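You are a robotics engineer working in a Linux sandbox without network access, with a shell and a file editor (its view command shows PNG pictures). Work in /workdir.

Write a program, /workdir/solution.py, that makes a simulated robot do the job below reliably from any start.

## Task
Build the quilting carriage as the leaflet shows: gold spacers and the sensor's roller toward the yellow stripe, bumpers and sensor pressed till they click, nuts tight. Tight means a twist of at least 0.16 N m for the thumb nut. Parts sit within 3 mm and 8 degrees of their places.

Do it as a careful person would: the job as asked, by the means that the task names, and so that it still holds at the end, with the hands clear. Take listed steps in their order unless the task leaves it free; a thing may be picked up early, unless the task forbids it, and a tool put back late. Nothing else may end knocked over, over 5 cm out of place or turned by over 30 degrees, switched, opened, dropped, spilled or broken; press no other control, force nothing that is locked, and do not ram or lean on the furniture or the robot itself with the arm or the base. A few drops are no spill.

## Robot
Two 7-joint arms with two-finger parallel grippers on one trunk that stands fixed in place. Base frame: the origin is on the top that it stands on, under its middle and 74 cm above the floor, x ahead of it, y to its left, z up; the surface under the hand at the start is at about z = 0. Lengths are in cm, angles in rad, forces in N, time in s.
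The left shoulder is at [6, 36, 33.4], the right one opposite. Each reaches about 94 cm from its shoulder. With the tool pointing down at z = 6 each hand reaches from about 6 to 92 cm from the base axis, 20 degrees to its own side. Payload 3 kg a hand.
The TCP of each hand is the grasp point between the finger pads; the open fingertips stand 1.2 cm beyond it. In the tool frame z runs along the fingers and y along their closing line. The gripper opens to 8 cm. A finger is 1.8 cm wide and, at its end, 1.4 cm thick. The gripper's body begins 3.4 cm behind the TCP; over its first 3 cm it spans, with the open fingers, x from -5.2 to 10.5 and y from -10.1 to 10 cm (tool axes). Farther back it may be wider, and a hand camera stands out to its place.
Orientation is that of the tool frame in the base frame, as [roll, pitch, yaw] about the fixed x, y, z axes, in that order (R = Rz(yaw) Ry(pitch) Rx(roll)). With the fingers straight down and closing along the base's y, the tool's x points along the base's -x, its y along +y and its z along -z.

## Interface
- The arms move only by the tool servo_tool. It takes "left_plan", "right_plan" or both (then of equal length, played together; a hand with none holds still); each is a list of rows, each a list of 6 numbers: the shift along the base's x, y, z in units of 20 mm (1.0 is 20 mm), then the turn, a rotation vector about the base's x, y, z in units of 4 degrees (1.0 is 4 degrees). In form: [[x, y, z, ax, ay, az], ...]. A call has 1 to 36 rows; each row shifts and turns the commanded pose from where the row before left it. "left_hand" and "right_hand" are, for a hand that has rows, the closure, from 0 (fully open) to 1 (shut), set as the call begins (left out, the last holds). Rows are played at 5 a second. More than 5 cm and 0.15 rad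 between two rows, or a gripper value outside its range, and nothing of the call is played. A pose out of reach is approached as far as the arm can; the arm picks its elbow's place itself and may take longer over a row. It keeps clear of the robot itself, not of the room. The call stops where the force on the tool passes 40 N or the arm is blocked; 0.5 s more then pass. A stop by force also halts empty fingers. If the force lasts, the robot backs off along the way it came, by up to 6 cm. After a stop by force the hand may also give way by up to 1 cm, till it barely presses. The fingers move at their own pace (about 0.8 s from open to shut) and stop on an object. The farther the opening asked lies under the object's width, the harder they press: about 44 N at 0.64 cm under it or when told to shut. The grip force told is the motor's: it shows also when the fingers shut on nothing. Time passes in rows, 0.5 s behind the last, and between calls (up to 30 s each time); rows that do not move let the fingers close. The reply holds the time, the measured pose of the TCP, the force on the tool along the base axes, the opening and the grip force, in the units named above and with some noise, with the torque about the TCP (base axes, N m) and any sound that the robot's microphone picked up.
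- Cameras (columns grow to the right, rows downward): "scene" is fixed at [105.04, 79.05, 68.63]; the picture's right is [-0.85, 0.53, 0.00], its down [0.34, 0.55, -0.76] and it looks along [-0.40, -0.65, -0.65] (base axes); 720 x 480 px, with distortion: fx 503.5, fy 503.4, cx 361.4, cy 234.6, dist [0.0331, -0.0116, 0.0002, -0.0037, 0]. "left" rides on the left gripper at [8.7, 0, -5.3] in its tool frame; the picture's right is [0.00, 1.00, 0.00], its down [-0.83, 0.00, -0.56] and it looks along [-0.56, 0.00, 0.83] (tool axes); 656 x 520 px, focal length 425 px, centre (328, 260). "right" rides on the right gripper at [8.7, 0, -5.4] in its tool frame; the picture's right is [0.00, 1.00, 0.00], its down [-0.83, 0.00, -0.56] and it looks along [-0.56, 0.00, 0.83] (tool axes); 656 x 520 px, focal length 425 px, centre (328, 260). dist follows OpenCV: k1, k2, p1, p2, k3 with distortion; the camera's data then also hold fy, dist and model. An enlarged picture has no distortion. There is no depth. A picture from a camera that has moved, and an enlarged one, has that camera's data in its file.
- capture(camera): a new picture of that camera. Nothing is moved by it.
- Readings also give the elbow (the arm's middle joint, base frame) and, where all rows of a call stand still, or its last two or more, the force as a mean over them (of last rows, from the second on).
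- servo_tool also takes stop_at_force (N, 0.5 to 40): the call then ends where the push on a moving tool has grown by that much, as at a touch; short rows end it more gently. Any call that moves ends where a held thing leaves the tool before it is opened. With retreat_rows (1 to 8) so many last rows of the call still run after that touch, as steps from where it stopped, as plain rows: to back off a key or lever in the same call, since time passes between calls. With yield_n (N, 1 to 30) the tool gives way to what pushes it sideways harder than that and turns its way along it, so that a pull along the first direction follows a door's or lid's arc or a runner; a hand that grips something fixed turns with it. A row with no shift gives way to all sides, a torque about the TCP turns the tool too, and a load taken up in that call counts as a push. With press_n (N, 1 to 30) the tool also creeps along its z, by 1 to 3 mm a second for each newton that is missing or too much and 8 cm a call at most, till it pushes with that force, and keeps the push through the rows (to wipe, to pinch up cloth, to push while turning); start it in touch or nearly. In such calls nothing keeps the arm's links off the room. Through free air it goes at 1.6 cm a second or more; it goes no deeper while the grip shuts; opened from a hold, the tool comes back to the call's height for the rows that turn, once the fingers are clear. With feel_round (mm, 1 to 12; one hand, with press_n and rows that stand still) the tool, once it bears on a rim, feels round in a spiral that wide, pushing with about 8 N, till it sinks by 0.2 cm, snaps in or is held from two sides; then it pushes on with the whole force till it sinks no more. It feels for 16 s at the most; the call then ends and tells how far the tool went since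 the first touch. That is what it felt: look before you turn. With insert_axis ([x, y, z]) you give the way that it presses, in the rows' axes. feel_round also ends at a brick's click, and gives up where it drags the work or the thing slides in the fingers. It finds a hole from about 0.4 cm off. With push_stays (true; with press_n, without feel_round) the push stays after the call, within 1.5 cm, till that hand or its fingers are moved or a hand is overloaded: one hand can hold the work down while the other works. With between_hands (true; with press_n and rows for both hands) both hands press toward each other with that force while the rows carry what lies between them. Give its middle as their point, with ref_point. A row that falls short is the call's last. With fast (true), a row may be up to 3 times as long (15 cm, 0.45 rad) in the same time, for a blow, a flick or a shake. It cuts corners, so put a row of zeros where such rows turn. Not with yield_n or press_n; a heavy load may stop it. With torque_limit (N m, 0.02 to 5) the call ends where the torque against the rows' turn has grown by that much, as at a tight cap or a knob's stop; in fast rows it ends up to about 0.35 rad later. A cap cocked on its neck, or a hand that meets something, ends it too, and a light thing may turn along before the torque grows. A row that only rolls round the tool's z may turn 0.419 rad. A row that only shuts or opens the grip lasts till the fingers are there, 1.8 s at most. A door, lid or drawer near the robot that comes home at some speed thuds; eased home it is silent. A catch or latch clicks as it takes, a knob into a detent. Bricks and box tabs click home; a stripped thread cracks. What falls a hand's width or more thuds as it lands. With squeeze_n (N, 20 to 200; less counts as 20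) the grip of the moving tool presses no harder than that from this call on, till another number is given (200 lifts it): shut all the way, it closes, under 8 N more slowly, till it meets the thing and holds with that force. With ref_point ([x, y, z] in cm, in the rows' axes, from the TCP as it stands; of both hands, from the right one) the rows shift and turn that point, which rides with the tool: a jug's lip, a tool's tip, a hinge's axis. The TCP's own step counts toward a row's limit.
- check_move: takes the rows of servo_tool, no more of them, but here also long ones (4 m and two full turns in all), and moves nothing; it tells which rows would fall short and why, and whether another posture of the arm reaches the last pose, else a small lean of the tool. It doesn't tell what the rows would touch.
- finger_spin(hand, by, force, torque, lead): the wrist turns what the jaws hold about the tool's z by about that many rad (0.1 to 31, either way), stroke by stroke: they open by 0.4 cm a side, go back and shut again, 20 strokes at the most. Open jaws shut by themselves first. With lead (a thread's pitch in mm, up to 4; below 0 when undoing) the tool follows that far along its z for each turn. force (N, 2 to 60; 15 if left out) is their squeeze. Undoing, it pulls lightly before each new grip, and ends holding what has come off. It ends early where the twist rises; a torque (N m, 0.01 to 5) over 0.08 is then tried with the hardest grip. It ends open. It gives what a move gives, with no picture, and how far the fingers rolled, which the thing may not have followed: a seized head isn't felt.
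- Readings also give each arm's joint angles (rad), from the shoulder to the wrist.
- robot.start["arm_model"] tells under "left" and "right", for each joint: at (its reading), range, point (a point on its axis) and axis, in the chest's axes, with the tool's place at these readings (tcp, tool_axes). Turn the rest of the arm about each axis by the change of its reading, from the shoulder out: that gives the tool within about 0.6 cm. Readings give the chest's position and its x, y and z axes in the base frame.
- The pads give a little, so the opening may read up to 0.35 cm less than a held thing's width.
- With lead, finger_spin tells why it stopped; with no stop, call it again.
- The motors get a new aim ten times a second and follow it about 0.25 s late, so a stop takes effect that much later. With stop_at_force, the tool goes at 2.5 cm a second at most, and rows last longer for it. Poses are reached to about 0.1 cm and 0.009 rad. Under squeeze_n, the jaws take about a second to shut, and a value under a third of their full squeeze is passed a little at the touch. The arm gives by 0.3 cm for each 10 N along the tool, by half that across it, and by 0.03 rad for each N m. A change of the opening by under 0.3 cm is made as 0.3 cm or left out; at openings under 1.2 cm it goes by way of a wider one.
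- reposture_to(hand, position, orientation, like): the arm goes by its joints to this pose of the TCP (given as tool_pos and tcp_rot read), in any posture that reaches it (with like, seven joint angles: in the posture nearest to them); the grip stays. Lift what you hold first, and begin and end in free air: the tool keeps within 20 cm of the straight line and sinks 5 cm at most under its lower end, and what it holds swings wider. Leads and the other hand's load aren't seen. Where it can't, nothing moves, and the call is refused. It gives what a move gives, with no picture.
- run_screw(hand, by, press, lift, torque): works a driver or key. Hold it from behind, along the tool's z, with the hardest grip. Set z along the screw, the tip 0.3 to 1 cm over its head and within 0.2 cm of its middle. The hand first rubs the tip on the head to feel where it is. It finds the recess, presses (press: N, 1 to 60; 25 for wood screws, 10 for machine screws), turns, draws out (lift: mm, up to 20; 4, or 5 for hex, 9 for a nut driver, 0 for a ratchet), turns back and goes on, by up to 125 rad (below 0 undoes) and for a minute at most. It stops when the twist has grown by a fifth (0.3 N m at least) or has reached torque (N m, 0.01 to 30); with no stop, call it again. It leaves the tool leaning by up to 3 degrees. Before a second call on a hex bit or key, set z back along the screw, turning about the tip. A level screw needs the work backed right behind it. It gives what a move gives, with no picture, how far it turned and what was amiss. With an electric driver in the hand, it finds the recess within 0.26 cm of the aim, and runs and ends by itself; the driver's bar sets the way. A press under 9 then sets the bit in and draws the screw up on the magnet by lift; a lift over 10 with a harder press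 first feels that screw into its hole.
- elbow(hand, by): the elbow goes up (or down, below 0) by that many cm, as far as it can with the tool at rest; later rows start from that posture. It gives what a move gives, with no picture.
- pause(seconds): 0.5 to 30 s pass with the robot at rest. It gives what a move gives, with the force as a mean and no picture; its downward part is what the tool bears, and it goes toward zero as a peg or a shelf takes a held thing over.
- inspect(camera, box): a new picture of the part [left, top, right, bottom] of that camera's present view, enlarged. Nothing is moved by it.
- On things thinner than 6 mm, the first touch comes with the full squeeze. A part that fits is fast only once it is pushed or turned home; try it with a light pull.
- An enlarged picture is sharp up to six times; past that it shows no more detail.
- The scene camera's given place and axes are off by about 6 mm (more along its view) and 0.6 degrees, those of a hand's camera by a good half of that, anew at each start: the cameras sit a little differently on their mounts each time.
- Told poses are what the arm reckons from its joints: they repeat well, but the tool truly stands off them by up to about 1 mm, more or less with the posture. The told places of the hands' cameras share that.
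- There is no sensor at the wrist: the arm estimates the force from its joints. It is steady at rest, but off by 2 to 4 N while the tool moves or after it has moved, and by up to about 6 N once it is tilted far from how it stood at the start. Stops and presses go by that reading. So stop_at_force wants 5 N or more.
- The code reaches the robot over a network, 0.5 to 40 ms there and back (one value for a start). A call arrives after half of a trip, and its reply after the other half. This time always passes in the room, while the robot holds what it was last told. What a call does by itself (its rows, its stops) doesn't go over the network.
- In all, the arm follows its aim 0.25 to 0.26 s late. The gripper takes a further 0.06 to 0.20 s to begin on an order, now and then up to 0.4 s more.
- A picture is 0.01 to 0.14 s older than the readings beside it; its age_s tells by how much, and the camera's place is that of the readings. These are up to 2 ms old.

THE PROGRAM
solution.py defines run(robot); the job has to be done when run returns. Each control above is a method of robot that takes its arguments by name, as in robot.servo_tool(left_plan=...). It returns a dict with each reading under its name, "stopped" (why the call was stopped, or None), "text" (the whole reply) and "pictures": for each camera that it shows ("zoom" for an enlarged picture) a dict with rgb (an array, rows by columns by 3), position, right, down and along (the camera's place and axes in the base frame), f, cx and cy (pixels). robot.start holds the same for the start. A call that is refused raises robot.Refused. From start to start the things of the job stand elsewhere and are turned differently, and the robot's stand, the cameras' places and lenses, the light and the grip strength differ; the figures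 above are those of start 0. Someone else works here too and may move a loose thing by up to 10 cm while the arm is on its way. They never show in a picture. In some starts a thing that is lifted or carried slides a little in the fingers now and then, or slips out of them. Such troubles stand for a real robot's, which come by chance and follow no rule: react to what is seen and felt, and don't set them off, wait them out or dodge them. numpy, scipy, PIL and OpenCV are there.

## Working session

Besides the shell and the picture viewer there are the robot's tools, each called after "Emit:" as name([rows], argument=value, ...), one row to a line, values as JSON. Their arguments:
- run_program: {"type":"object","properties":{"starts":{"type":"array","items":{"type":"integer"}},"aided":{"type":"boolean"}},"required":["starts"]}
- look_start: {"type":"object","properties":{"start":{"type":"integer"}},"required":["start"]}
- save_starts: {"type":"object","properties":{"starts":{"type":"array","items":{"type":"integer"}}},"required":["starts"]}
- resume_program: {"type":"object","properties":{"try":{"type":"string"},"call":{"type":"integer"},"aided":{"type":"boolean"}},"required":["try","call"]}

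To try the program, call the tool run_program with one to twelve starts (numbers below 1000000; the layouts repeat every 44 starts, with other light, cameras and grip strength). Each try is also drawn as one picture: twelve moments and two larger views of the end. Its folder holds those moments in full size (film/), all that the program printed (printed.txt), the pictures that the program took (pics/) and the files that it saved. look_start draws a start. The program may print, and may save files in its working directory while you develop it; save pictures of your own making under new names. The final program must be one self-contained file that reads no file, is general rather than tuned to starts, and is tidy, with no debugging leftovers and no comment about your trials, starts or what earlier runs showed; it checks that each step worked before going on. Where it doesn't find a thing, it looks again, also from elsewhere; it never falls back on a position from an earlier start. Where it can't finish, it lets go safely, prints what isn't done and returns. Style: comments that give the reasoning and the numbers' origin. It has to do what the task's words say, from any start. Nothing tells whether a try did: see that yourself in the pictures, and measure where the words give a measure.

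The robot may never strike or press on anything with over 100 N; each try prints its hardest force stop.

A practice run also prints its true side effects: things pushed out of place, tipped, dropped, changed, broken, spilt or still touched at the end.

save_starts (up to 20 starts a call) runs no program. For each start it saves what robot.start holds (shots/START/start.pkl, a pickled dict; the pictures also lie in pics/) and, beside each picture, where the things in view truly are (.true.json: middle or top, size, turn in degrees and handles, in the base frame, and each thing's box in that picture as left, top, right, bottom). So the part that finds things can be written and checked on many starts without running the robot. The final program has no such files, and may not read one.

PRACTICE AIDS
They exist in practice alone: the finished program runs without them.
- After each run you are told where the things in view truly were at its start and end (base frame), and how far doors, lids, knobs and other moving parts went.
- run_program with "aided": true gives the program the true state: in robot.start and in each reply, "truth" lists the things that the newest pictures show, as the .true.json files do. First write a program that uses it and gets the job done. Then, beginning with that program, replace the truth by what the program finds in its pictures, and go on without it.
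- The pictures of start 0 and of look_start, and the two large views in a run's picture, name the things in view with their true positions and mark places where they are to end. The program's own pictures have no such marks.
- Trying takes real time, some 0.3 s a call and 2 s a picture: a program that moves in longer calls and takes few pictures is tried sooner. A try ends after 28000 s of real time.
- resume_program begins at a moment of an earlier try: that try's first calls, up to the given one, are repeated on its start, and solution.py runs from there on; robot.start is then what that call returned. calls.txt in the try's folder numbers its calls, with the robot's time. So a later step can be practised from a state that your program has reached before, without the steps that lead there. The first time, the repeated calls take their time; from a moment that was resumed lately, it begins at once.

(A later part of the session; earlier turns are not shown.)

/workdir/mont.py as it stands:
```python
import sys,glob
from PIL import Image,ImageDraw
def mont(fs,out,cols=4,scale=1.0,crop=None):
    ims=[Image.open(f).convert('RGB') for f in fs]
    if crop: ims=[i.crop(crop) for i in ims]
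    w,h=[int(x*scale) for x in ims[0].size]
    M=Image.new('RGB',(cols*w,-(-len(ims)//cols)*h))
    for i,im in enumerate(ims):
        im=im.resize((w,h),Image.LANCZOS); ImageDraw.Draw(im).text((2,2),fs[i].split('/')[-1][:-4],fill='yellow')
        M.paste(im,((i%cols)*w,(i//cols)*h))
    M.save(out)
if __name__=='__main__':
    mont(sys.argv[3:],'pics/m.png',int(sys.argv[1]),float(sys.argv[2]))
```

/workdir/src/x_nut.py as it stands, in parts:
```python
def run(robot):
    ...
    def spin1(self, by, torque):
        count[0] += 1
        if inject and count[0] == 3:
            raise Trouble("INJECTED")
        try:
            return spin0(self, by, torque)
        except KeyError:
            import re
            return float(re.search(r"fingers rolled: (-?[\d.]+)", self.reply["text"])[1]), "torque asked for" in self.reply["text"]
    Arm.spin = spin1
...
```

```bash
cd /workdir && for s in 3 8 11 29 7 20 16 15 24 41 31; do echo "=== $s"; grep "^spin\|TIGHT\|TROUBLE\|nut touch" runs/023_start$s/log.txt | sed "s/\['stopped', 'fingers rolled', 'strokes'\]//; s/fingers rolled: //" | cut -c1-260 | head -20; done
```

```text
=== 3
nut touch [ 0.03 -0.02 -0.18]
spin 10.0 0.28 [63.62  8.4   6.44] -213 4.12 (['10.001', 'strokes: 4'], ) None 418.2 703
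spin 10.0 0.28 [63.53  8.52  6.48] -246 4.12 (['10.001', 'strokes: 4'], ) None 457.9 780
spin 10.0 0.28 [63.53  8.35  6.35] -100 4.09 (['10.001', 'strokes: 5'], ) None 507.1 874
spin 10.0 0.28 [63.57  8.4   6.31] -133 4.09 (['10.001', 'strokes: 5'], ) None 549.6 961
spin 10.0 0.28 [63.5   8.28  6.44] -102 4.0 (['5.585', 'strokes: 5', 'stopped: the twist at the wrist rose to the torque asked for'], ) the twist at the wrist rose to the torque asked for 590.0 1029
spin 2.0 0.28 [63.54  8.26  6.47] -217 3.95 (['2.007', 'strokes: 2'], ) None 601.2 1050
spin 10.0 0.28 [63.56  8.3   6.62] -69 3.95 (['10.001', 'strokes: 6'], ) None 663.8 1138
TROUBLE a thumb nut does not get tight
spin 10.0 0.28 [63.55  8.27  6.42] -165 4.0 (['5.568', 'strokes: 4', 'stopped: the twist at the wrist rose to the torque asked for'], ) the twist at the wrist rose to the torque asked for 705.1 1214
spin 2.0 0.28 [63.59  8.25  6.47] -219 3.98 (['2.007', 'strokes: 2'], ) None 722.4 1249
spin 10.0 0.28 [63.44  8.22  6.51] -72 4.03 (['10.001', 'strokes: 6'], ) None 782.9 1363
spin 10.0 0.28 [63.58  8.12  6.7 ] -86 3.95 (['7.54', 'strokes: 7', 'stopped: the twist at the wrist rose to the torque asked for'], ) the twist at the wrist rose to the torque asked for 840.1 1481
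spin 2.0 0.28 [63.74  8.18  6.7 ] -201 4.06 (['2.007', 'strokes: 2'], ) None 850.2 1507
spin 10.0 0.28 [63.6   8.15  6.64] 44 4.0 (['5.952', 'strokes: 6', 'stopped: the twist at the wrist rose to the torque asked for'], ) the twist at the wrist rose to the torque asked for 912.6 1627
spin 2.0 0.28 [63.64  8.08  6.65] -71 3.95 (['2.007', 'strokes: 2'], ) None 922.8 1650
spin 10.0 0.28 [63.61  8.21  6.79] -104 3.92 (['10.001', 'strokes: 7'], ) None 977.5 1724
spin 10.0 0.28 [63.55  8.87  6.55] -185 0.0 (['1.798', 'strokes: 2', 'stopped: the grip shut on nothing'], ) the grip shut on nothing 999.3 1758
spin 10.0 0.28 [63.62  8.15  6.56] -185 0.06 (['0.0', 'strokes: 0', 'stopped: the jaws are shut, and hold nothing'], ) the jaws are shut, and hold nothing 1003.1 1766
spin 10.0 0.28 [63.66  8.21  6.58] -185 0.0 (['0.0', 'strokes: 0', 'stopped: the jaws are shut, and hold nothing'], ) the jaws are shut, and hold nothing 1007.2 1771
=== 8
TROUBLE a part slipped out of the fingers
nut touch [ 0.   -0.04 -0.15]
spin 10.0 0.28 [62.25  4.86  6.38] -214 4.11 (['10.001', 'strokes: 4'], ) None 524.8 924
spin 10.0 0.28 [62.22  4.86  6.14] -247 4.11 (['10.001', 'strokes: 4'], ) None 565.4 1017
spin 10.0 0.28 [62.22  4.88  5.81] -100 4.13 (['10.001', 'strokes: 5'], ) None 614.8 1108
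spin 10.0 0.28 [62.13  4.85  5.64] -170 4.16 (['8.325', 'strokes: 6', 'stopped: the twist at the wrist rose to the torque asked for'], ) the twist at the wrist rose to the torque asked for 662.3 1199
spin 2.0 0.28 [62.1   4.87  5.92] -165 3.98 (['2.007', 'strokes: 3'], ) None 689.4 1257
spin 10.0 0.28 [62.43  4.91  5.86] -170 3.95 (['0.017', 'strokes: 2', 'stopped: the twist at the wrist rose to the torque asked for'], ) the twist at the wrist rose to the torque asked for 702.2 1285
spin 2.0 0.28 [62.08  4.94  5.91] -222 3.98 (['2.007', 'strokes: 3'], ) None 728.8 1346
spin 10.0 0.28 [62.22  4.84  5.9 ] -80 4.06 (['0.559', 'strokes: 2', 'stopped: the twist at the wrist rose to the torque asked for'], ) the twist at the wrist rose to the torque asked for 752.3 1393
spin 2.0 0.28 [62.25  4.96  5.98] -195 4.06 (['2.007', 'strokes: 2'], ) None 762.5 1414
spin 10.0 0.28 [62.23  4.87  5.95] -18 4.06 (['7.261', 'strokes: 7'], ) None 827.6 1557
TROUBLE a thumb nut does not get tight
spin 10.0 0.28 [62.29  4.86  6.27] -53 4.08 (['0.367', 'strokes: 2', 'stopped: the twist at the wrist rose to the torque asked for'], ) the twist at the wrist rose to the torque asked for 852.7 1603
spin 2.0 0.28 [62.23  5.01  6.29] -168 4.06 (['2.007', 'strokes: 2'], ) None 863.1 1629
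spin 10.0 0.28 [62.19  4.89  6.28] -83 3.98 (['1.536', 'strokes: 4', 'stopped: the twist at the wrist rose to the torque asked for'], ) the twist at the wrist rose to the torque asked for 897.0 1703
spin 2.0 0.28 [62.19  4.91  6.29] -198 4.06 (['2.007', 'strokes: 2'], ) None 907.2 1731
spin 10.0 0.28 [61.99  4.85  6.4 ] 34 4.03 (['5.149', 'strokes: 8', 'stopped: the twist at the wrist rose to the torque asked for'], ) the twist at the wrist rose to the torque asked for 973.5 1830
spin 2.0 0.28 [62.05  4.72  6.4 ] -85 4.06 (['2.007', 'strokes: 3'], ) None 991.9 1876
spin 10.0 0.28 [62.09  4.83  6.4 ] -84 4.0 (['3.037', 'strokes: 5', 'stopped: the twist at the wrist rose to the torque asked for'], ) the twist at the wrist rose to the torque asked for 1028.7 1965
=== 11
nut touch [ 0.01  0.   -0.2 ]
spin 10.0 0.28 [61.26  6.45  6.63] -214 4.13 (['10.001', 'strokes: 4'], ) None 396.9 662
spin 10.0 0.28 [61.24  6.3   6.7 ] -247 4.1 (['10.001', 'strokes: 4'], ) None 436.8 746
spin 10.0 0.28 [61.12  6.29  6.68] -100 4.08 (['10.001', 'strokes: 5'], ) None 485.9 838
spin 10.0 0.28 [61.    6.43  6.86] -73 4.03 (['10.001', 'strokes: 6'], ) None 536.8 932
spin 10.0 0.28 [61.43  6.12  6.79] -155 0.0 (['2.356', 'strokes: 2', 'stopped: the grip shut on nothing'], ) the grip shut on nothing 563.3 975
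spin 10.0 0.28 [61.24  6.39  6.85] -155 0.0 (['0.0', 'strokes: 0', 'stopped: the jaws are shut, and hold nothing'], ) the jaws are shut, and hold nothing 567.1 982
spin 10.0 0.28 [61.18  6.48  6.82] -155 0.02 (['0.0', 'strokes: 0', 'stopped: the jaws are shut, and hold nothing'], ) the jaws are shut, and hold nothing 570.9 988
spin 10.0 0.28 [61.21  6.39  6.79] -155 0.0 (['0.0', 'strokes: 0', 'stopped: the jaws are shut, and hold nothing'], ) the jaws are shut, and hold nothing 574.7 993
spin 10.0 0.28 [61.21  6.4   6.78] -155 0.0 (['0.0', 'strokes: 0', 'stopped: the jaws are shut, and hold nothing'], ) the jaws are shut, and hold nothing 578.5 998
spin 10.0 0.28 [61.21  6.41  6.81] -155 0.0 (['0.0', 'strokes: 0', 'stopped: the jaws are shut, and hold nothing'], ) the jaws are shut, and hold nothing 582.3 1002
TROUBLE a thumb nut does not get tight
spin 10.0 0.28 [58.8   6.19  6.3 ] -49 4.06 (['0.035', 'strokes: 2', 'stopped: the twist at the wrist rose to the torque asked for'], ) the twist at the wrist rose to the torque asked for 609.5 1037
spin 2.0 0.28 [58.83  6.15  6.27] -54 3.96 (['0.035', 'strokes: 2', 'stopped: the twist at the wrist rose to the torque asked for'], ) the twist at the wrist rose to the torque asked for 622.2 1052
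TIGHT 4.0
=== 29
nut touch [ 0.01 -0.03  0.  ]
spin 10.0 0.28 [60.18  5.02  6.48] -70 1.66 (['4.363', 'strokes: 2', 'stopped: the grip shut on nothing'], ) the grip shut on nothing 428.3 761
spin 10.0 0.28 [60.71  5.66  6.5 ] -70 0.0 (['3.142', 'strokes: 2', 'stopped: the grip shut on nothing'], ) the grip shut on nothing 450.3 808
TROUBLE INJECTED
TROUBLE a thumb nut has come off its stud
nut touch [ 0.03 -0.02 -0.17]
spin 10.0 0.28 [61.32  5.13  6.3 ] -213 4.08 (['stops so far: 1, the hardest at 40 N', '10.001', 'strokes: 4'], ['stopped', 'stops so far', 'fingers rolled', 'strokes']) None 574.1 1028
spin 10.0 0.28 [61.32  5.16  6.  ] -246 4.08 (['stops so far: 1, the hardest at 40 N', '10.001', 'strokes: 4'], ['stopped', 'stops so far', 'fingers rolled', 'strokes']) None 613.8 1114
spin 10.0 0.28 [61.25  5.18  5.8 ] -100 4.08 (['stops so far: 1, the hardest at 40 N', '10.001', 'strokes: 5'], ['stopped', 'stops so far', 'fingers rolled', 'strokes']) None 662.9 1208
spin 10.0 0.28 [61.19  5.07  5.72] -123 4.06 (['stops so far: 1, the hardest at 40 N', '7.61', 'strokes: 6', 'stopped: the twist at the wrist rose to the torque asked for'], ['stopped', 'stops so far', 'fingers rolled', 'strokes']) the twist at the wrist rose 
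spin 2.0 0.28 [61.31  4.78  5.75] -238 4.08 (['stops so far: 1, the hardest at 40 N', '2.007', 'strokes: 2'], ['stopped', 'stops so far', 'fingers rolled', 'strokes']) None 718.6 1358
spin 10.0 0.28 [61.1   4.89  5.95] -91 4.06 (['stops so far: 1, the hardest at 40 N', '10.001', 'strokes: 5'], ['stopped', 'stops so far', 'fingers rolled', 'strokes']) None 772.6 1477
spin 10.0 0.28 [61.13  4.9   6.05] -182 4.03 (['stops so far: 1, the hardest at 40 N', '4.643', 'strokes: 4', 'stopped: the twist at the wrist rose to the torque asked for'], ['stopped', 'stops so far', 'fingers rolled', 'strokes']) the twist at the wrist rose
TROUBLE a thumb nut does not get tight
spin 10.0 0.28 [61.1   4.87  6.39] -35 4.03 (['stops so far: 1, the hardest at 40 N', '6.213', 'strokes: 5', 'stopped: the twist at the wrist rose to the torque asked for'], ['stopped', 'stops so far', 'fingers rolled', 'strokes']) the twist at the wrist rose 
spin 2.0 0.28 [61.13  4.97  6.42] -149 3.98 (['stops so far: 1, the hardest at 40 N', '2.007', 'strokes: 2'], ['stopped', 'stops so far', 'fingers rolled', 'strokes']) None 872.4 1712
spin 10.0 0.28 [61.04  4.98  6.46] -159 4.03 (['stops so far: 1, the hardest at 40 N', '3.176', 'strokes: 5', 'stopped: the twist at the wrist rose to the torque asked for'], ['stopped', 'stops so far', 'fingers rolled', 'strokes']) the twist at the wrist rose
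spin 2.0 0.28 [61.05  4.98  6.47] -213 4.03 (['stops so far: 1, the hardest at 40 N', '2.007', 'strokes: 3'], ['stopped', 'stops so far', 'fingers rolled', 'strokes']) None 927.0 1806
spin 10.0 0.28 [60.99  4.96  6.56] -246 3.94 (['stops so far: 1, the hardest at 40 N', '10.001', 'strokes: 4'], ['stopped', 'stops so far', 'fingers rolled', 'strokes']) None 973.0 1914
spin 10.0 0.28 [60.96  4.91  6.68] -95 4.01 (['stops so far: 1, the hardest at 40 N', '9.809', 'strokes: 6', 'stopped: the twist at the wrist rose to the torque asked for'], ['stopped', 'stops so far', 'fingers rolled', 'strokes']) the twist at the wrist rose 
=== 7
TROUBLE a gold spacer has been moved
nut touch [-0.07 -0.04 -0.18]
spin 10.0 0.28 [61.32  6.47  6.46] -214 4.09 (['10.001', 'strokes: 4'], ) None 483.4 771
spin 10.0 0.28 [61.22  6.42  6.37] -247 4.09 (['10.001', 'strokes: 4'], ) None 523.4 844
TROUBLE INJECTED
spin 10.0 0.28 [61.15  6.36  6.19] -241 4.12 (['10.001', 'strokes: 4'], ) None 570.8 913
spin 10.0 0.28 [61.03  6.35  6.1 ] -106 4.09 (['7.854', 'strokes: 5', 'stopped: the twist at the wrist rose to the torque asked for'], ) the twist at the wrist rose to the torque asked for 616.9 982
spin 2.0 0.28 [61.13  6.41  6.1 ] -133 4.06 (['0.384', 'strokes: 2', 'stopped: the twist at the wrist rose to the torque asked for'], ) the twist at the wrist rose to the torque asked for 630.9 1004
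TIGHT 19.855
=== 20
TROUBLE a bumper's stem missed the holder's hole
TROUBLE a gold spacer has been moved
nut touch [ 0.08 -0.02 -0.15]
spin 10.0 0.28 [61.41  6.56  6.51] -213 4.12 (['10.001', 'strokes: 4'], ) None 568.0 935
spin 10.0 0.28 [61.22  6.53  6.39] -247 4.12 (['10.001', 'strokes: 4'], ) None 608.9 998
TROUBLE INJECTED
spin 10.0 0.28 [61.25  6.53  6.09] -241 4.12 (['10.001', 'strokes: 4'], ) None 656.3 1077
spin 10.0 0.28 [61.15  6.42  5.93] -103 4.04 (['7.418', 'strokes: 5', 'stopped: the twist at the wrist rose to the torque asked for'], ) the twist at the wrist rose to the torque asked for 703.2 1138
spin 2.0 0.28 [61.25  6.55  5.86] -105 3.96 (['0.035', 'strokes: 2', 'stopped: the twist at the wrist rose to the torque asked for'], ) the twist at the wrist rose to the torque asked for 715.8 1164
TIGHT 19.419
=== 16
nut touch [ 0.   -0.01 -0.19]
spin 10.0 0.28 [ 41.18 -11.03   6.42] -243 4.1 (['stops so far: 1, the hardest at 41 N', '10.001', 'strokes: 4'], ['stopped', 'stops so far', 'fingers rolled', 'strokes']) None 450.0 773
spin 10.0 0.28 [ 40.93 -11.     6.19] -278 4.1 (['stops so far: 1, the hardest at 41 N', '10.001', 'strokes: 4'], ['stopped', 'stops so far', 'fingers rolled', 'strokes']) None 489.5 850
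spin 10.0 0.28 [ 40.85 -10.99   5.99] -131 4.1 (['stops so far: 1, the hardest at 41 N', '10.001', 'strokes: 5'], ['stopped', 'stops so far', 'fingers rolled', 'strokes']) None 539.3 937
spin 10.0 0.28 [ 40.81 -11.01   5.96] -116 4.06 (['stops so far: 1, the hardest at 41 N', '8.622', 'strokes: 9', 'stopped: the twist at the wrist rose to the torque asked for'], ['stopped', 'stops so far', 'fingers rolled', 'strokes']) the twist at the wrist r
spin 2.0 0.28 [ 41.01 -11.11   6.02] -173 4.06 (['stops so far: 1, the hardest at 41 N', '0.855', 'strokes: 2', 'stopped: the twist at the wrist rose to the torque asked for'], ['stopped', 'stops so far', 'fingers rolled', 'strokes']) the twist at the wrist ro
TIGHT 40.625
=== 15
nut touch [ 0.01 -0.03 -0.18]
spin 10.0 0.28 [61.36  6.58  6.31] -213 4.06 (['10.001', 'strokes: 4'], ) None 471.1 840
spin 10.0 0.28 [61.32  6.53  6.08] -247 4.06 (['10.001', 'strokes: 4'], ) None 511.4 934
spin 10.0 0.28 [61.19  6.36  5.8 ] -100 4.06 (['10.001', 'strokes: 5'], ) None 560.7 1028
spin 10.0 0.28 [61.14  6.41  5.56] -123 3.97 (['7.61', 'strokes: 5', 'stopped: the twist at the wrist rose to the torque asked for'], ) the twist at the wrist rose to the torque asked for 598.9 1107
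spin 2.0 0.28 [61.25  6.57  5.75] -124 3.98 (['0.0', 'strokes: 2', 'stopped: the twist at the wrist rose to the torque asked for'], ) the twist at the wrist rose to the torque asked for 611.5 1130
TIGHT 39.613
=== 24
nut touch [ 0.03 -0.   -0.15]
spin 10.0 0.28 [61.72  4.27  6.41] -213 4.11 (['10.001', 'strokes: 4'], ) None 426.3 686
spin 10.0 0.28 [61.58  4.27  6.29] -247 4.11 (['10.001', 'strokes: 4'], ) None 466.6 772
TROUBLE INJECTED
spin 10.0 0.28 [61.61  4.28  6.12] -243 4.08 (['10.001', 'strokes: 4'], ) None 515.2 853
spin 10.0 0.28 [61.55  4.22  5.96] -102 4.05 (['7.662', 'strokes: 5', 'stopped: the twist at the wrist rose to the torque asked for'], ) the twist at the wrist rose to the torque asked for 563.6 938
spin 2.0 0.28 [61.62  4.5   5.94] -108 3.96 (['0.017', 'strokes: 2', 'stopped: the twist at the wrist rose to the torque asked for'], ) the twist at the wrist rose to the torque asked for 577.0 960
TIGHT 19.663
=== 41
nut touch [ 0.04 -0.02 -0.18]
spin 10.0 0.28 [61.39  6.46  6.35] -214 4.1 (['10.001', 'strokes: 4'], ) None 411.6 691
spin 10.0 0.28 [61.34  6.46  6.15] -247 4.12 (['10.001', 'strokes: 4'], ) None 452.0 770
spin 10.0 0.28 [61.17  6.3   6.03] -100 4.1 (['10.001', 'strokes: 5'], ) None 502.7 855
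spin 10.0 0.28 [61.13  6.3   5.88] -137 4.06 (['7.61', 'strokes: 5', 'stopped: the twist at the wrist rose to the torque asked for'], ) the twist at the wrist rose to the torque asked for 540.9 919
spin 2.0 0.28 [61.45  6.6   5.89] -138 3.96 (['0.017', 'strokes: 2', 'stopped: the twist at the wrist rose to the torque asked for'], ) the twist at the wrist rose to the torque asked for 553.5 941
TIGHT 39.613
=== 31
nut touch [ 0.04 -0.02 -0.17]
spin 10.0 0.28 [60.7   4.67  6.29] -213 3.96 (['stops so far: 1, the hardest at 40 N', '10.001', 'strokes: 4'], ['stopped', 'stops so far', 'fingers rolled', 'strokes']) None 421.1 772
spin 10.0 0.28 [60.59  4.57  6.16] -246 4.08 (['stops so far: 1, the hardest at 40 N', '10.001', 'strokes: 4'], ['stopped', 'stops so far', 'fingers rolled', 'strokes']) None 460.7 855
TROUBLE INJECTED
spin 10.0 0.28 [60.52  4.6   6.09] -243 4.04 (['stops so far: 1, the hardest at 40 N', '10.001', 'strokes: 4'], ['stopped', 'stops so far', 'fingers rolled', 'strokes']) None 508.4 952
spin 10.0 0.28 [60.48  4.46  5.96] -96 3.96 (['stops so far: 1, the hardest at 40 N', '7.854', 'strokes: 5', 'stopped: the twist at the wrist rose to the torque asked for'], ['stopped', 'stops so far', 'fingers rolled', 'strokes']) the twist at the wrist rose 
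spin 2.0 0.28 [60.53  4.56  5.95] -99 3.96 (['stops so far: 1, the hardest at 40 N', '0.017', 'strokes: 2', 'stopped: the twist at the wrist rose to the torque asked for'], ['stopped', 'stops so far', 'fingers rolled', 'strokes']) the twist at the wrist rose t
TIGHT 19.855
```

```bash
cd /workdir && grep -n "=====\|nut touch" runs/023_start29/log.txt; awk '/===== thumb/{f=1} f' runs/023_start29/log.txt | head -60 | cut -c1-220; grep -n "NUT\b\|NUT =" src/b_shapes.py src/i_plan.py
```

```text
46:===== bumper at (0, -11.6) on the plate 104.4 193
120:===== bumper at (0, 11.6) on the plate 201.5 385
192:===== gold spacer at (5.5, -7.5) on the plate 284.8 520
223:===== wheel at (5.5, -7.5) on the plate 290.7 565
252:===== washer at (5.5, -7.5) on the plate 290.7 610
282:===== thumb nut at (5.5, -7.5) on the plate 378.9 650
304:nut touch [ 0.01 -0.03  0.  ]
313:===== thumb nut at (5.5, -7.5) on the plate 453.5 812
343:===== thumb nut at (5.5, -7.5) on the plate 507.8 903
366:nut touch [ 0.03 -0.02 -0.17]
385:===== thumb nut at (5.5, -7.5) on the plate 806.4 1561
===== thumb nut at (5.5, -7.5) on the plate 378.9 650
   l 17  [63.21 51.78 13.79] miss [ 0.18 -0.1  -0.04] gap 3.1 q3 0.1 sag 0  
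look thumb nut 1.3 [61.55 50.64  2.25] 0 1
    [v032]
plan left [61.55 50.64  2.85] 30 0.0 3.9 0.38  None 657
   l 4  [61.48 50.55  7.82] miss [-0.07 -0.09 -0.03] gap 3.89 q3 0.1 sag 0  
look thumb nut 1.31 [61.58 50.65  2.26] 0 1
    [v033]
   l 3  [61.56 50.67  5.49] miss [-0.02  0.02  0.04] gap 3.89 q3 0.1 sag 0  
   l 2  [61.66 50.68  4.76] miss [0.08 0.03 0.01] gap 3.89 q3 0.1 sag 0  
   l 6 {'stop_at_force': 6.0} [61.47 50.69  2.86] miss [-0.11  0.04  0.01] gap 3.89 q3 0.1 sag 0  
   l 1  [61.47 50.69  2.87] miss [-0.11  0.04  0.02] gap 2.57 q3 0.1 sag 0  
   l 4  [61.55 50.73  4.08] miss [-0.03  0.08  0.03] gap 2.57 q3 0.1 sag 0  
   l 4  [61.57 50.61  6.55] miss [-0.01 -0.04 -0.  ] gap 2.57 q3 0.1 sag 0  
   l 19  [61.1   5.23  8.89] miss [-0.02  0.07 -0.  ] gap 2.57 q3 0.3 sag 0  
grip 0.89 [ 0.05  0.07 -0.01] 0.5 alt 0.92 [ 0.12  0.07 -0.06] 0.4
sight 0.6 [-0.62  0.02 -0.  ]
    [v034]
   l 3  [60.57  5.09  7.72] miss [ 0.03 -0.02 -0.02] gap 2.57 q3 0.3 sag 1  
   l 2  [60.47  5.14  7.32] miss [-0.07  0.03  0.03] gap 2.57 q3 0.3 sag 1  
   l 2  [60.58  5.09  6.94] miss [ 0.04 -0.02 -0.05] gap 2.57 q3 0.3 sag 1  
   l 8 {'stop_at_force': 6.0} [60.55  5.08  6.74] miss [ 0.01 -0.03  0.8 ] gap 2.57 q3 0.3 sag 1 stopped in row 5 (left hand): the force on the tool changed by as much as w 
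nut touch [ 0.01 -0.03  0.  ]
   l 2  [60.56  5.08  6.73] miss [0.01 0.   0.05] gap 2.57 q3 0.3 sag 0  
spin 10.0 0.28 [60.18  5.02  6.48] -70 1.66 (['fingers rolled: 4.363', 'strokes: 2', 'stopped: the grip shut on nothing'], ['stopped', 'fingers rolled', 'strokes']) the grip shut on nothing 428.3 761
   l 2  [60.58  5.25  6.48] miss [0.01 0.08 0.  ] gap 3.55 q3 0.4 sag 1  
spin 10.0 0.28 [60.71  5.66  6.5 ] -70 0.0 (['fingers rolled: 3.142', 'strokes: 2', 'stopped: the grip shut on nothing'], ['stopped', 'fingers rolled', 'strokes']) the grip shut on nothing 450.3 808
   l 2  [60.57  5.15  6.51] miss [-0.   -0.02  0.01] gap 3.6 q3 0.4 sag 1  
TROUBLE INJECTED
   l 1  [60.57  5.15  6.5 ] miss [ 0.    0.   -0.01] gap 4.61 q3 0.4 sag 1  
   l 4  [60.53  5.17  8.94] miss [-0.04  0.   -0.06] gap 4.61 q3 0.4 sag 1  
===== thumb nut at (5.5, -7.5) on the plate 453.5 812
   l 7  [55.65 13.49 22.26] miss [-0.01  0.05  0.01] gap 4.61 q3 0.5 sag 0  
plate 0.83 [55.87 12.7  -0.03] -0.47
   l 9  [61.37  5.12 11.2 ] miss [ 0.06 -0.03  0.  ] gap 4.1 q3 0.3 sag 0  
   l 14 {'stop_at_force': 6.0} [61.36  5.13  6.31] miss [ 0.05 -0.02  0.11] gap 4.1 q3 0.3 sag 1  
   l 1  [61.28  5.18  6.34] miss [-0.03  0.03  0.14] gap 0.0 q3 0.3 sag 0 stopped in row 1 (left hand): the force on the tool passed its limit at 40  
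TROUBLE a thumb nut has come off its stud
   l 1  [61.37  5.12  6.33] miss [ 0.06 -0.03  0.13] gap 1.01 q3 0.3 sag 1  
   l 4  [61.36  5.13  9.12] miss [ 0.05 -0.02  0.12] gap 1.01 q3 0.3 sag 0  
   l 7  [55.15 13.02 22.31] miss [-0.03  0.07  0.06] gap 1.01 q3 0.3 sag 0  
plate 0.82 [55.9  12.72  0.03] -0.1
   l 18  [71.27 60.71 24.94] miss [-0.04 -0.04 -0.04] gap 1.01 q3 0.0 sag 0  
   l 8  [50.4  60.82 25.01] miss [0.09 0.03 0.03] gap 1.01 q3 -0.0 sag 0  
   l 10  [50.19 33.75 24.94] miss [-0.07 -0.04 -0.04] gap 1.01 q3 0.2 sag 0  
   l 8  [71.29 33.76 24.94] miss [ 0.03  0.01 -0.04] gap 1.01 q3 0.2 sag 0  
   l 11  [69.49  5.75 25.04] miss [0.07 0.04 0.06] gap 1.01 q3 0.4 sag 1  
   l 8  [48.4   5.79 24.92] miss [-0.02  0.04 -0.06] gap 1.01 q3 0.5 sag 0  
   l 10  [ 46.33 -20.95  25.  ] miss [ 0.01 -0.06  0.02] gap 1.01 q3 0.6 sag 1  
   l 10  [ 65.79 -18.19  24.96] miss [-0.02  0.11 -0.02] gap 1.01 q3 0.6 sag 2  
leaflet 1.79 [35.79  9.67  0.  ] -7.1
gap [ 33.67 -33.75   1.  ] 54 98
   l 30  [39.1  57.93 33.97] miss [ 0.09 -0.06 -0.03] gap 1.01 q3 0.1 sag 0  
   r 10  [ 36.45 -34.76  25.94] miss [-0.07  0.03 -0.04] gap 5.71 q3 0.2 sag 0  
gap [29.95 41.44  1.  ] 21 38
   r 10  [ 39.06 -58.09  34.04] miss [ 0.05 -0.08  0.04] gap 5.71 q3 -0.1 sag 0  
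   l 8  [32.77 42.45 25.99] miss [-0.03 -0.03  0.01] gap 1.01 q3 0.3 sag 0  
gap [ 73.8  -41.31   1.  ] 7 11
   l 8  [39.04 58.03 34.  ] miss [0.03 0.04 0.  ] gap 1.01 q3 0.1 sag 0  
   r 15  [ 75.29 -43.76  26.04] miss [-0.03  0.18  0.06] gap 5.71 q3 0.1 sag 0  
src/b_shapes.py:228:NUT = Kind("thumb nut", 4, nut_shape(), 2.7, "purple", (0, 22, 42, 57, 72, 90, 110, 155, 180))
src/b_shapes.py:229:KINDS = (SENSOR, BUMPER, GOLD, ROUND, WHEEL, WASHER, NUT)
src/i_plan.py:11:DEPTHS = {SENSOR: 0.62, BUMPER: 0.58, GOLD: 0.86, ROUND: 0.86, WHEEL: 0.66, WASHER: 0.9, NUT: 0.6}
src/i_plan.py:65:    return slots + [Slot(kind, at, seat) for kind, seat in ((WHEEL, 2.2), (WASHER, 3.8), (NUT, 4.15)) for at in STUDS]
src/i_plan.py:183:        return abs(stance.yaw - grip.stance.yaw) / 400 - min(room, 0.4) + (abs(twist - 70) / 100 if slot.kind is NUT else abs(twist) / 600)
```

```bash
cd /workdir && tail -60 runs/023_start42/log.txt | cut -c1-220; cat src/k_build.py
```

```text
   l 12  [38.96 58.02 34.  ] miss [-0.04  0.02  0.  ] gap 8.0 q3 -0.3 sag 0  
   r 10  [44.48 -2.01 16.98] miss [-0.02 -0.01 -0.02] gap 8.0 q3 0.2 sag 0  
plate 0.87 [44.35 -1.01  0.17] -52.43
   r 14  [44.58 -1.94 16.96] miss [ 0.08  0.06 -0.04] gap 8.0 q3 0.3 sag 0  
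plate 0.87 [44.18 -1.46  0.16] -52.45
   r 14  [44.48 -2.03 17.02] miss [-0.02 -0.03  0.02] gap 8.0 q3 0.5 sag 0  
plate 0.9 [44.62 -1.66  0.15] -52.43
   r 14  [44.46 -1.97 16.98] miss [-0.04  0.03 -0.02] gap 8.0 q3 0.6 sag 0  
plate 0.86 [44.85 -1.21  0.15] -52.45
   r 5  [39.19 -5.92 17.05] miss [-0.    0.    0.05] gap 8.0 q3 0.7 sag 0  
plate 0.83 [44.82 -1.26  0.27] -52.51
   r 7  [48.85  1.22 16.99] miss [ 0.01  0.01 -0.01] gap 8.0 q3 0.6 sag 1  
plate 0.85 [44.9  -1.21  0.02] -52.37
calib [  0.04   0.04   0.27  -0.01  -0.01   0.    44.51  -1.32   0.01 -52.77  -0.    -0.  ] 1.04 6
   r 35  [ 38.98 -57.97  33.95] miss [-0.02  0.03 -0.05] gap 8.0 q3 0.3 sag 0  
   l 25  [44.46 -1.37 17.1 ] miss [-0.05 -0.04  0.1 ] gap 8.0 q3 0.4 sag 0  
plate 0.89 [44.66 -1.21 -0.15] -52.42
   l 14  [44.52 -1.31 16.98] miss [ 0.01  0.02 -0.02] gap 8.0 q3 0.6 sag 0  
plate 0.88 [44.72 -1.57 -0.16] -52.4
   l 14  [44.49 -1.31 17.  ] miss [-0.02  0.02  0.  ] gap 8.0 q3 0.9 sag 1  
plate 0.87 [44.38 -1.63 -0.16] -52.38
   l 14  [44.48 -1.36 17.03] miss [-0.03 -0.03  0.03] gap 8.0 q3 1.2 sag 3  
plate 0.93 [44.31 -1.27 -0.14] -52.39
   l 5  [39.37  2.88 16.99] miss [-0.02  0.04 -0.01] gap 8.0 q3 1.3 sag 0  
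plate 0.87 [44.33 -1.33 -0.24] -52.47
   l 7  [48.73 -4.78 16.95] miss [ 0.03 -0.05 -0.05] gap 8.0 q3 1.0 sag 5  
ELBOW left 0.37806713938638126 [0.48, 0.511, 0.314, 1.768, -0.129, 1.201, -2.979]
plate 0.91 [44.24 -1.27 -0.1 ] -52.38
calib [  0.03  -0.17  -0.27  -0.    -0.     0.    44.51  -1.41  -0.01 -52.59  -0.    -0.  ] 1.83 6
   l 14  [81.1  15.08 24.92] miss [ 0.   -0.04 -0.06] gap 8.0 q3 -0.1 sag 0  
   l 8  [68.36 31.82 25.01] miss [0.02 0.02 0.03] gap 8.0 q3 -0.1 sag 0  
   l 10  [46.92 15.49 24.99] miss [0.02 0.09 0.01] gap 8.0 q3 0.0 sag 0  
   l 8  [59.62 -1.32 24.89] miss [-0.03 -0.04 -0.09] gap 8.0 q3 0.1 sag 0  
   l 10  [ 38.21 -17.62  25.06] miss [0.   0.06 0.08] gap 8.0 q3 0.3 sag 0  
   l 8  [25.51 -1.   24.92] miss [ 0.06  0.   -0.06] gap 8.0 q3 0.3 sag 0  
   l 27  [39.1  57.96 34.18] miss [ 0.1  -0.04  0.18] gap 8.0 q3 -0.4 sag 1  
   r 22  [  9.27 -14.42  25.01] miss [ 0.09 -0.    0.02] gap 8.0 q3 0.9 sag 13  
ELBOW right 0.4124427876435419 [1.112, -0.803, 0.15, 2.946, 0.293, 1.346, 0.382]
   r 14  [ 22.38 -32.08  25.05] miss [-0.08 -0.07  0.06] gap 8.0 q3 -0.3 sag 1  
leaflet 2.0 [28.92 14.9   0.  ] -45.6
gap [ -8.88 -18.93   1.  ] 19 47
   r 24  [-10.31 -16.25  25.93] miss [ 0.09  0.05 -0.06] gap 8.0 q3 0.8 sag 5  
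ELBOW right 0.4511823538923494 [1.934, -0.613, 0.293, 2.782, 0.185, 1.349, -0.026]
gap [  4.56 -36.71   1.  ] 17 22
   r 8  [ -5.45 -33.07  23.82] miss [-0.05  0.01 -0.01] gap 8.0 q3 0.4 sag 1  
survey [('sens', 0.86, [62.0, 26.0]), ('bump', 0.99, [75.0, 27.0]), ('bump', 0.98, [74.0, 8.0]), ('gold', 0.99, [41.0, -27.0]), ('gold', 0.79, [28.0, -13.0]), ('gold', 0.7, [63.0, 24.0]), ('gold', 0.33, [62.0, 40.0]), ('
===== bumper at (0, -11.6) on the plate 80.1 202
   r 33  [ -2.81 -34.62  35.88] miss [-41.81  23.38   1.88] gap 8.0 q3 0.2 sag 2  
TROUBLE the right arm fell short: out of reach
===== bumper at (0, -11.6) on the plate 80.1 222
   r 27  [ -2.77 -34.64  35.97] miss [-41.77  23.36   1.97] gap 8.0 q3 0.2 sag 2  
TROUBLE the right arm fell short: out of reach
===== bumper at (0, -11.6) on the plate 80.1 224
   r 27  [ -2.78 -34.63  36.06] miss [-41.78  23.37   2.06] gap 8.0 q3 0.2 sag 2  
TROUBLE the right arm fell short: out of reach
===== bumper at (0, -11.6) on the plate 80.1 235
   r 27  [ -2.77 -34.62  35.95] miss [-41.77  23.38   1.95] gap 8.0 q3 0.2 sag 2  
TROUBLE the right arm fell short: out of reach
   r 27  [ -2.78 -34.63  36.05] miss [-41.78  23.37   2.05] gap 8.0 q3 0.2 sag 2  
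# ---------------------------------------------------------------- getting about and looking round

def fit_plate(view, shape, guess, loosely=False):
    """The plate's pose from one wide picture, or None; `loosely` while the camera's own pose is in doubt."""
    play = (1, 1, 0.6, 1, 1, 2) if loosely else (1, 1, 0.05, 0.05, 0.05, 2)
    edges = EdgeSearch(view, guess.p, 2.0)
    starts = [edges.slide(shape, rough @ Pose(z * UP, turn_z(turn))) for rough in (guess, spot_plate([view])) if rough is not None
              for z in ((-0.6, 0, 0.6) if loosely else (0,)) for turn in (-3, -1.5, 0, 1.5, 3)]
    starts = [pose for _, pose in sorted(starts, key=lambda item: -item[0])[:5]]
    support, pose = best_fit(view, shape, starts, play, reaches=(0.4, 0.4, 0.3, 0.3, 0.2, 0.15, 0.1, 0.08))
    log("plate", round(support, 2), pose.p, round(pose.yaw, 2))
    return pose if support > (0.65 if loosely else 0.5) else None


def solve_mount(sightings):
    """The camera's correction and the plate's pose that make (told camera, plate, doubt) sightings agree."""
    def plate(x):
        return Pose(x[6:9], spin([x[10], x[11], 0]) @ turn_z(x[9]))

    def misses(x):
        out = [x[:3] / 0.35, x[3:6] / 0.006, x[8:9] / 0.1, x[10:] / 0.003]    # the stated play of mounts and arms
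        for told, seen, doubt in sightings:
            miss = plate(x).inverse() @ told @ Pose(x[:3], spin(x[3:6])) @ told.inverse() @ seen
            out += [miss.p / doubt, Rotation.from_matrix(miss.R).as_rotvec() / 0.002]
        return np.concatenate(out)

    x = least_squares(misses, np.r_[np.zeros(6), sightings[0][1].p, sightings[0][1].yaw, 0, 0], x_scale="jac").x
    x = least_squares(misses, x, x_scale="jac", loss="soft_l1").x
    log("calib", x.round(3), np.abs(misses(x)[9:]).max().round(2), len(sightings))
    if np.abs(misses(x)[9:]).max() > 10:
        raise Trouble("the plate did not stay put while a camera was calibrated")
    return Pose(x[:3], spin(x[3:6])), Pose(x[6:9], turn_z(x[9]))


class Rig:
    """The two arms at the table. One works at a time while the other waits at its side."""

    def __init__(self, robot):
        self.robot = robot
        self.arms = [Arm(robot, "left"), Arm(robot, "right")]
        self.world = None
        self.grip = None    # on what is being carried
        self.plate_moved = False
        self.tours = 0
        self.failures = []    # the places where fetching a part went wrong

    def park(self, arm):
        if not arm.parked:
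            aside = Stance(arm.shoulder * [1, 1, 0] + [33, 22 * arm.sign, 34], 20 * arm.sign)
            arm.move(self.world.route(arm, aside) or [arm.stance.at_height(36), aside])
            if abs(arm.joints[2]) > 0.4:
                arm.unwind()
            arm.parked = True

    def go(self, arm, goal, opening=None):
        """Takes a hand to a stance, if there is a way there."""
        for other in self.arms:
            if other is not arm:
                self.park(other)
        path = self.world.route(arm, goal, [self.grip.part] if self.grip else [])
        if path is not None:
            arm.move(path, opening)
            if arm.sag > 4:
                arm.lift_elbow()
        return path is not None

    def face(self, point, distance, leans=(10, 25, -10, 45, -25), unlike=()):
        """Aims a hand camera at a point, with the least moving and from another side than the views `unlike`."""
        for arm in self.arms:
            # Long travel winds up the third joint, and that swings the elbow down toward the leaflet.
            if abs(arm.joints[2]) > 1.0:
                self.park(arm)
        options, posts = [], self.world.posts()
        for arm, yaw, (rank, lean) in itertools.product(self.arms, range(0, 360, 20), enumerate(leans)):
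            # The fingers hide the picture's foot, so the point is put a little above its middle.
            stance = Stance.placing(CAMERA_AT + distance * (CAMERA_LOOKS + [0.1, 0, 0.07]), point, yaw, lean)
            stance.yaw = arm.unwound(stance.p, yaw)
            eye = stance.pose(CAMERA_AT)
            if arm.slack(stance) > 0.5 and all(angle_between(eye - point, view.camera.p - point) > 18 for view in unlike) \
                    and self.world.hand_room(arm, stance, posts) > 1.5:
                cost = abs(stance.yaw - arm.stance.yaw) / 6 + flat_distance(stance.p, arm.stance.p) / 3 + 20 * rank
                options.append((cost + 12 * arm.parked + 4 * max(0, 4 - arm.slack(stance)), len(options), arm, stance))
        refusals = dict.fromkeys(self.arms, 0)
        for _, _, arm, stance in sorted(options):
            if refusals[arm] < 4 and self.go(arm, stance):
                return arm
            refusals[arm] += 1
        raise Trouble("no hand camera gets a view of the place")

    def find_plate(self):
        """Finds the plate in the start's pictures, else in new ones from higher up."""
        plate = spot_plate([View(picture) for picture in self.robot.start["pictures"].values()])
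        for out in (0, 10, -8):
            if plate is not None:
                break
            views = [View(self.robot.capture(camera="scene")["pictures"]["scene"])]
            for arm in self.arms:
                arm.move([arm.stance.at_height(38), Stance([42 + out, 8 + 24 * arm.sign, 42], -20 * arm.sign, 10)])
                views.append(arm.look())
            plate = spot_plate(views)
        if plate is None:
            raise Trouble("the carriage plate is not to be seen")
        self.world = World(plate)

    def check_plate(self):
        """Measures the plate anew, for it is not fixed."""
        world, views = self.world, []
        shape = plate_shape([(*world.plate.pose.local([x, y, 0])[:2], r, top) for part in world.fitted for x, y, r, top in part.posts()])
        for distance in (28, 28, 38):
            views.append(self.face(world.on_plate((0, 0), 2), distance, unlike=views).look())
            pose = fit_plate(views[-1], shape, world.plate.pose)
            if pose is not None:
                self.plate_moved = False
                return world.move_plate(Pose(pose.p * [1, 1, 0], turn_z(pose.yaw)))
        raise Trouble("the carriage plate is not to be seen")

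    def calibrate(self, arm):
        """Finds how the camera truly sits on the hand.

        The hand turns over the plate about its own axis. That moves the last joint alone, so the
        arm's errors stay the same; two leaning views, in which they do not, tell the camera's height.
        """
        over, views, sightings = self.world.on_plate((0, 0), 17), [], []
        for turn, lean in ((-130, 0), (-45, 0), (45, 0), (130, 0), (130, 22), (130, -18)):
            stance = Stance(over, arm.middle_yaw(over) - turn * arm.sign, lean)
            if self.go(arm, stance.shifted(0.3 * lean * heading(stance.yaw))):
                views.append(arm.look())
                pose = fit_plate(views[-1], plate_shape(), sightings[-1][1] if sightings else self.world.plate.pose, loosely=True)
                if pose is not None:
                    sightings.append((views[-1].told, pose, 0.06 if lean else 0.015))
                    self.world.plate.pose = Pose(pose.p * [1, 1, 0], turn_z(pose.yaw))
        if len(sightings) < 4:
            raise Trouble(f"too few views of the plate to calibrate the {arm.side} camera")
        arm.correction, plate = solve_mount(sightings)
        arm.mat = np.median([view.mat for view in views], 0)
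        # The plate lies on z = 0, so the height found for it is the arm's own error.
        arm.bias = arm.bias - plate.p[2] * UP
        arm.read(arm.reply)
        arm.take_stock()
        self.world.plate.pose = Pose(plate.p * [1, 1, 0], plate.R)

    def view_of(self, point):
        """A wide picture round a point, about 13 px to the cm, in a list; empty if no camera gets there."""
        try:
            return [self.face(point, 33, leans=(22, 8, -10, 40, -25)).look()]
        except Trouble as trouble:
            print(f"one place was left out of the tour: {trouble}")
            return []

    def tour(self):
        """Eight pictures spread over the working area; each tour looks from other places."""
        offset = ((0, 0), (3, 8), (-4, -7))[self.tours % 3]
        self.tours += 1
        stops = [(x, y) for k, y in enumerate((42, 15, -12, -39)) for x in ((-11, 10) if k % 2 else (10, -11))]
        return [view for stop in stops for view in self.view_of(self.world.on_plate(np.add(stop, offset), 0))]

    def fill_gaps(self, views):
        """Adds pictures of the largest patches of the working area that the views show badly or not at all."""
        world = self.world
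        points = world.plate.pose([[x, y, 1] for x in range(-28, 25, 2) for y in range(-54, 53, 2)])
        points, known = points[world.leaflet_room(points) > 1], 0
        for _ in range(6):
            for view in views[known:]:
                hidden = view.sample(view.silhouette(world.leaflet_sheet()), view.project(points)[None])[0] > 0
                points = points[~view.shows(points, border=25) | hidden | (np.linalg.norm(points - view.camera.p, axis=1) > 55)]
                if len(points) < 6:
                    return
            near, known = np.linalg.norm(points[:, None] - points, axis=2) < 10, len(views)
            patch = near[near.sum(1).argmax()]
            if patch.sum() < 6:
                return
            log("gap", points[patch].mean(0), patch.sum(), len(points))
            views += self.view_of(points[patch].mean(0))
            if patch.all():
                return
            points = points[~patch]

    def survey(self):
        """Looks over the table and lists what is on it."""
        world, views = self.world, self.tour()
        world.leaflet = find_leaflet(views, world)
        self.fill_gaps(views)
        world.boards = [find_board(views, world, HOLDER, HOLDER_HALF, HOLDER_TOP, 1),
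                        find_board(views, world, TRAY, TRAY_HALF, TRAY_TOP, -1)]
        world.chart = table_chart(world, 2)
        world.bare, world.cloth = bare_mat(views, world.chart), cloth_map(views, world.chart)
        world.parts, world.bumps = find_parts(views, world), []
        log("survey", [(part.kind.name[:4], round(float(part.score), 2), part.pose.p[:2].round().tolist()) for part in world.parts if part.score > 0.3])
```

```bash
cd /workdir && python3 mont.py 2 1 runs/023_start29/v034_sight.jpg runs/023_start24/$(ls runs/023_start24 | grep sight | tail -1); grep -h -B0 "^sight" runs/02[13]_start*/log.txt | awk '{print $2}' | sort -n | uniq -c | head -50; cat src/b_shapes.py | sed -n 120,231p
```

```text
    234 
      1 0.28
      1 0.39
      1 0.53
      2 0.6
      1 0.62
      1 0.64
      1 0.66
      1 0.68
      1 0.69
      2 0.71
      1 0.72
      3 0.73
      2 0.76
      2 0.77
      1 0.78
      5 0.79
      4 0.8
     11 0.81
      6 0.82
     12 0.83
      6 0.84
     18 0.85
      7 0.86
     16 0.87
     14 0.88
     14 0.89
     10 0.9
      2 0.91
      3 0.92
      1 0.94
      4 0.96
     13 0.97
     16 0.98
     42 0.99
     10 1.0
        shape.circle(0.475, top, at=at)
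    return shape


def plate_shape(covers=()):
    """The plate's marks and edges; `covers` are (x, y, radius, top) of the parts on it."""
    shape = Shape()
    for x, y, r, top in covers:
        shape.prism(regular(r + 0.1, 10) + (x, y), 0, top)
    for at in STUDS:
        shape.circle(0.3, STUD_TOP, at=at)
    for at in BUMPER_HOLES:
        shape.circle(0.44, PLATE_TOP, at=at)
    for at in SENSOR_HOLES:
        shape.circle(0.34, PLATE_TOP, at=at)
    hx, hy = PLATE_HALF
    for sign in (-1, 1):
        shape.line([sign * hx, 1.5 - hy, PLATE_TOP], [sign * hx, hy - 1.5, PLATE_TOP], 0.5, spacing=0.7)
        shape.line([1.5 - hx, sign * hy, PLATE_TOP], [hx - 1.5, sign * hy, PLATE_TOP], 0.5, spacing=0.5)
    return shape.polygon(rectangle(*STRIPE), PLATE_TOP, spacing=0.5)


def ring_shape(radius, face, half, side_weight):
    """A chamfered ring with a 9 mm bore. Bright steel mirrors the table, so its sides count for little."""
    shape = Shape().cylinder(radius, 0.05 - half, half - 0.05, side_weight).cylinder(face, -half, half, 0)
    for sign in (-1, 1):
        shape.circle(face, sign * half).circle(0.45, sign * half, 1.5).circle(radius, sign * (half - 0.05), side_weight / 2)
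    return shape


def wheel_shape():
    shape = Shape(0.15).cylinder(2.33, -0.8, 0.8, 0)
    for sign in (-1, 1):
        shape.circle(2.33, sign * 0.8).circle(0.85, sign * 0.8).circle(0.45, sign * 0.8, 2)
        shape.circle(2.4, sign * 0.73, 0.5).cylinder(2.4, *sorted([sign * 0.4, sign * 0.73]))
    return shape


def hexagon_shape():
    shape = Shape().prism(regular(1.1, 6), -0.6, 0.6).prism(regular(1.155, 6), -0.55, 0.55)
    for sign in (-1, 1):
        shape.polygon(regular(1.1, 6), sign * 0.6).polygon(regular(0.45, 6), sign * 0.6)
        shape.polygon(regular(1.155, 6), sign * 0.55, 0.4)
    for corner in regular(1.155, 6):
        shape.line([*corner, -0.55], [*corner, 0.55], 0.6)
    return shape


def nut_shape():
    """A ribbed knob on a brass boss."""
    shape = Shape().cylinder(1.27, -0.55, 0.55, 0).cylinder(1.34, -0.46, 0.46).cylinder(0.8, -1.05, -0.55)
    shape.circle(1.27, 0.55).circle(0.43, 0.55, 1.5).circle(1.34, 0.46, 0.3).circle(1.34, -0.48, 0.6)
    return shape.circle(0.8, -0.56).circle(0.8, -1.03).circle(0.43, -1.05)


def bumper_shape():
    """A chamfered head on a tapered stem."""
    shape = Shape().cylinder(1.0, -0.9, 0.7).cylinder(0.8, 0.7, 0.9, 0).cylinder(0.4, -1.37, -0.9, 1.5)
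    shape.cylinder(0.27, -1.6, -1.37, 0)
    return shape.circle(1.0, -0.9).circle(1.0, 0.7, 0.7).circle(0.8, 0.9, 0.7).circle(0.27, -1.6)


def sensor_shape():
    """A box on two pegs, with the roller on an arm along x. The box's edges are rounded by about 1 mm."""
    box = rectangle(-1.47, 1.47, -2.17, 2.17)
    shape = Shape(0.15).prism(box, -0.83, 0.82).polygon(box, 0.82).polygon(box, -0.83)
    for corner in box:
        shape.line([*corner, -0.83], [*corner, 0.82], 0.6)
    for at in SENSOR_HOLES:
        shape.cylinder(0.3, -1.55, -0.85, at=at)
    roller = (2.6, 0)
    shape.prism(rectangle(1.5, 3.1, -0.55, 0.55), -0.1, 0.95).cylinder(1.1, 0.95, 1.65, at=roller)
    return shape.circle(1.09, 0.96, at=roller).circle(1.09, 1.65, at=roller).circle(0.3, 1.85, 2, at=roller)


class Kind:
    """A kind of part. Its frame lies in the middle of what the fingers take, with z up once it is fitted."""

    def __init__(self, name, count, shape, width, colour, tilts, period=0, two_sided=False, shoulder=None):
        self.name, self.count, self.shape, self.colour = name, count, shape, colour
        self.width = width              # between the fingers
        self.tilts = tilts              # the attitudes that it is looked for in
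        self.period = period            # the turn about its axis after which it looks the same; 0 if it is round
        self.two_sided = two_sided      # either face may be up
        self.below = shape.lowest(np.eye(3))
        self.shoulder = shoulder or self.below    # the face that it is seated on lies this far under the origin
        self.above = shape.hull[:, 2].max()
        self.radius = np.linalg.norm(shape.hull[:, :2], axis=1).max()

    def attitudes(self):
        """(tilt, rotation) for every way that the part may lie, in steps of 10 or 15 degrees."""
        for tilt in self.tilts:
            level = tilt % 180 == 0
            # Leaning, a hexagon can be rolled any way, and the sensor can lie on either of its ends.
            rolls = (0,) if level else (0, 15, 30, 45) if self.period == 60 else (0, 90, 270) if self.period and tilt == 90 else (0,)
            for azimuth, roll in itertools.product(range(0, max(self.period, 1), 10) if level else range(0, 360, 15), rolls):
                yield tilt, turn_z(azimuth) @ spin([0, np.radians(tilt), 0]) @ turn_z(roll)


STUD = Shape(0.05).cylinder(0.4, -0.85, -0.1).circle(0.3, 0, 2).circle(0.4, -0.1)    # its bright tip, from the top
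HOLDER = board_shape(HOLDER_HALF, HOLDER_TOP, HOLDER_HOLES)
TRAY = board_shape(TRAY_HALF, TRAY_TOP)
SENSOR = Kind("sensor", 1, sensor_shape(), 4.4, "azure", (0, 15, -15, 27, -27, 50, -50, -90, 90, -165), 360, shoulder=0.85)
BUMPER = Kind("bumper", 2, bumper_shape(), 2.0, "crimson", (0, 20, 44, 62, 76, 90, 105, 120, 180), shoulder=0.9)
GOLD = Kind("gold spacer", 2, hexagon_shape(), 2.0, "gold", (0, 20, 35, 50, 90), 60, two_sided=True)
ROUND = Kind("round spacer", 2, ring_shape(1.0, 0.95, 0.6, 0.5), 2.0, "steel", (0, 20, 35, 50, 90), two_sided=True)
WHEEL = Kind("wheel", 4, wheel_shape(), 4.8, "white", (0, 12, 22, 35, 90), two_sided=True)
WASHER = Kind("washer", 4, ring_shape(1.1, 1.05, 0.15, 0.3), 2.2, "steel", (0, 15, 30), two_sided=True)
NUT = Kind("thumb nut", 4, nut_shape(), 2.7, "purple", (0, 22, 42, 57, 72, 90, 110, 155, 180))
KINDS = (SENSOR, BUMPER, GOLD, ROUND, WHEEL, WASHER, NUT)
```

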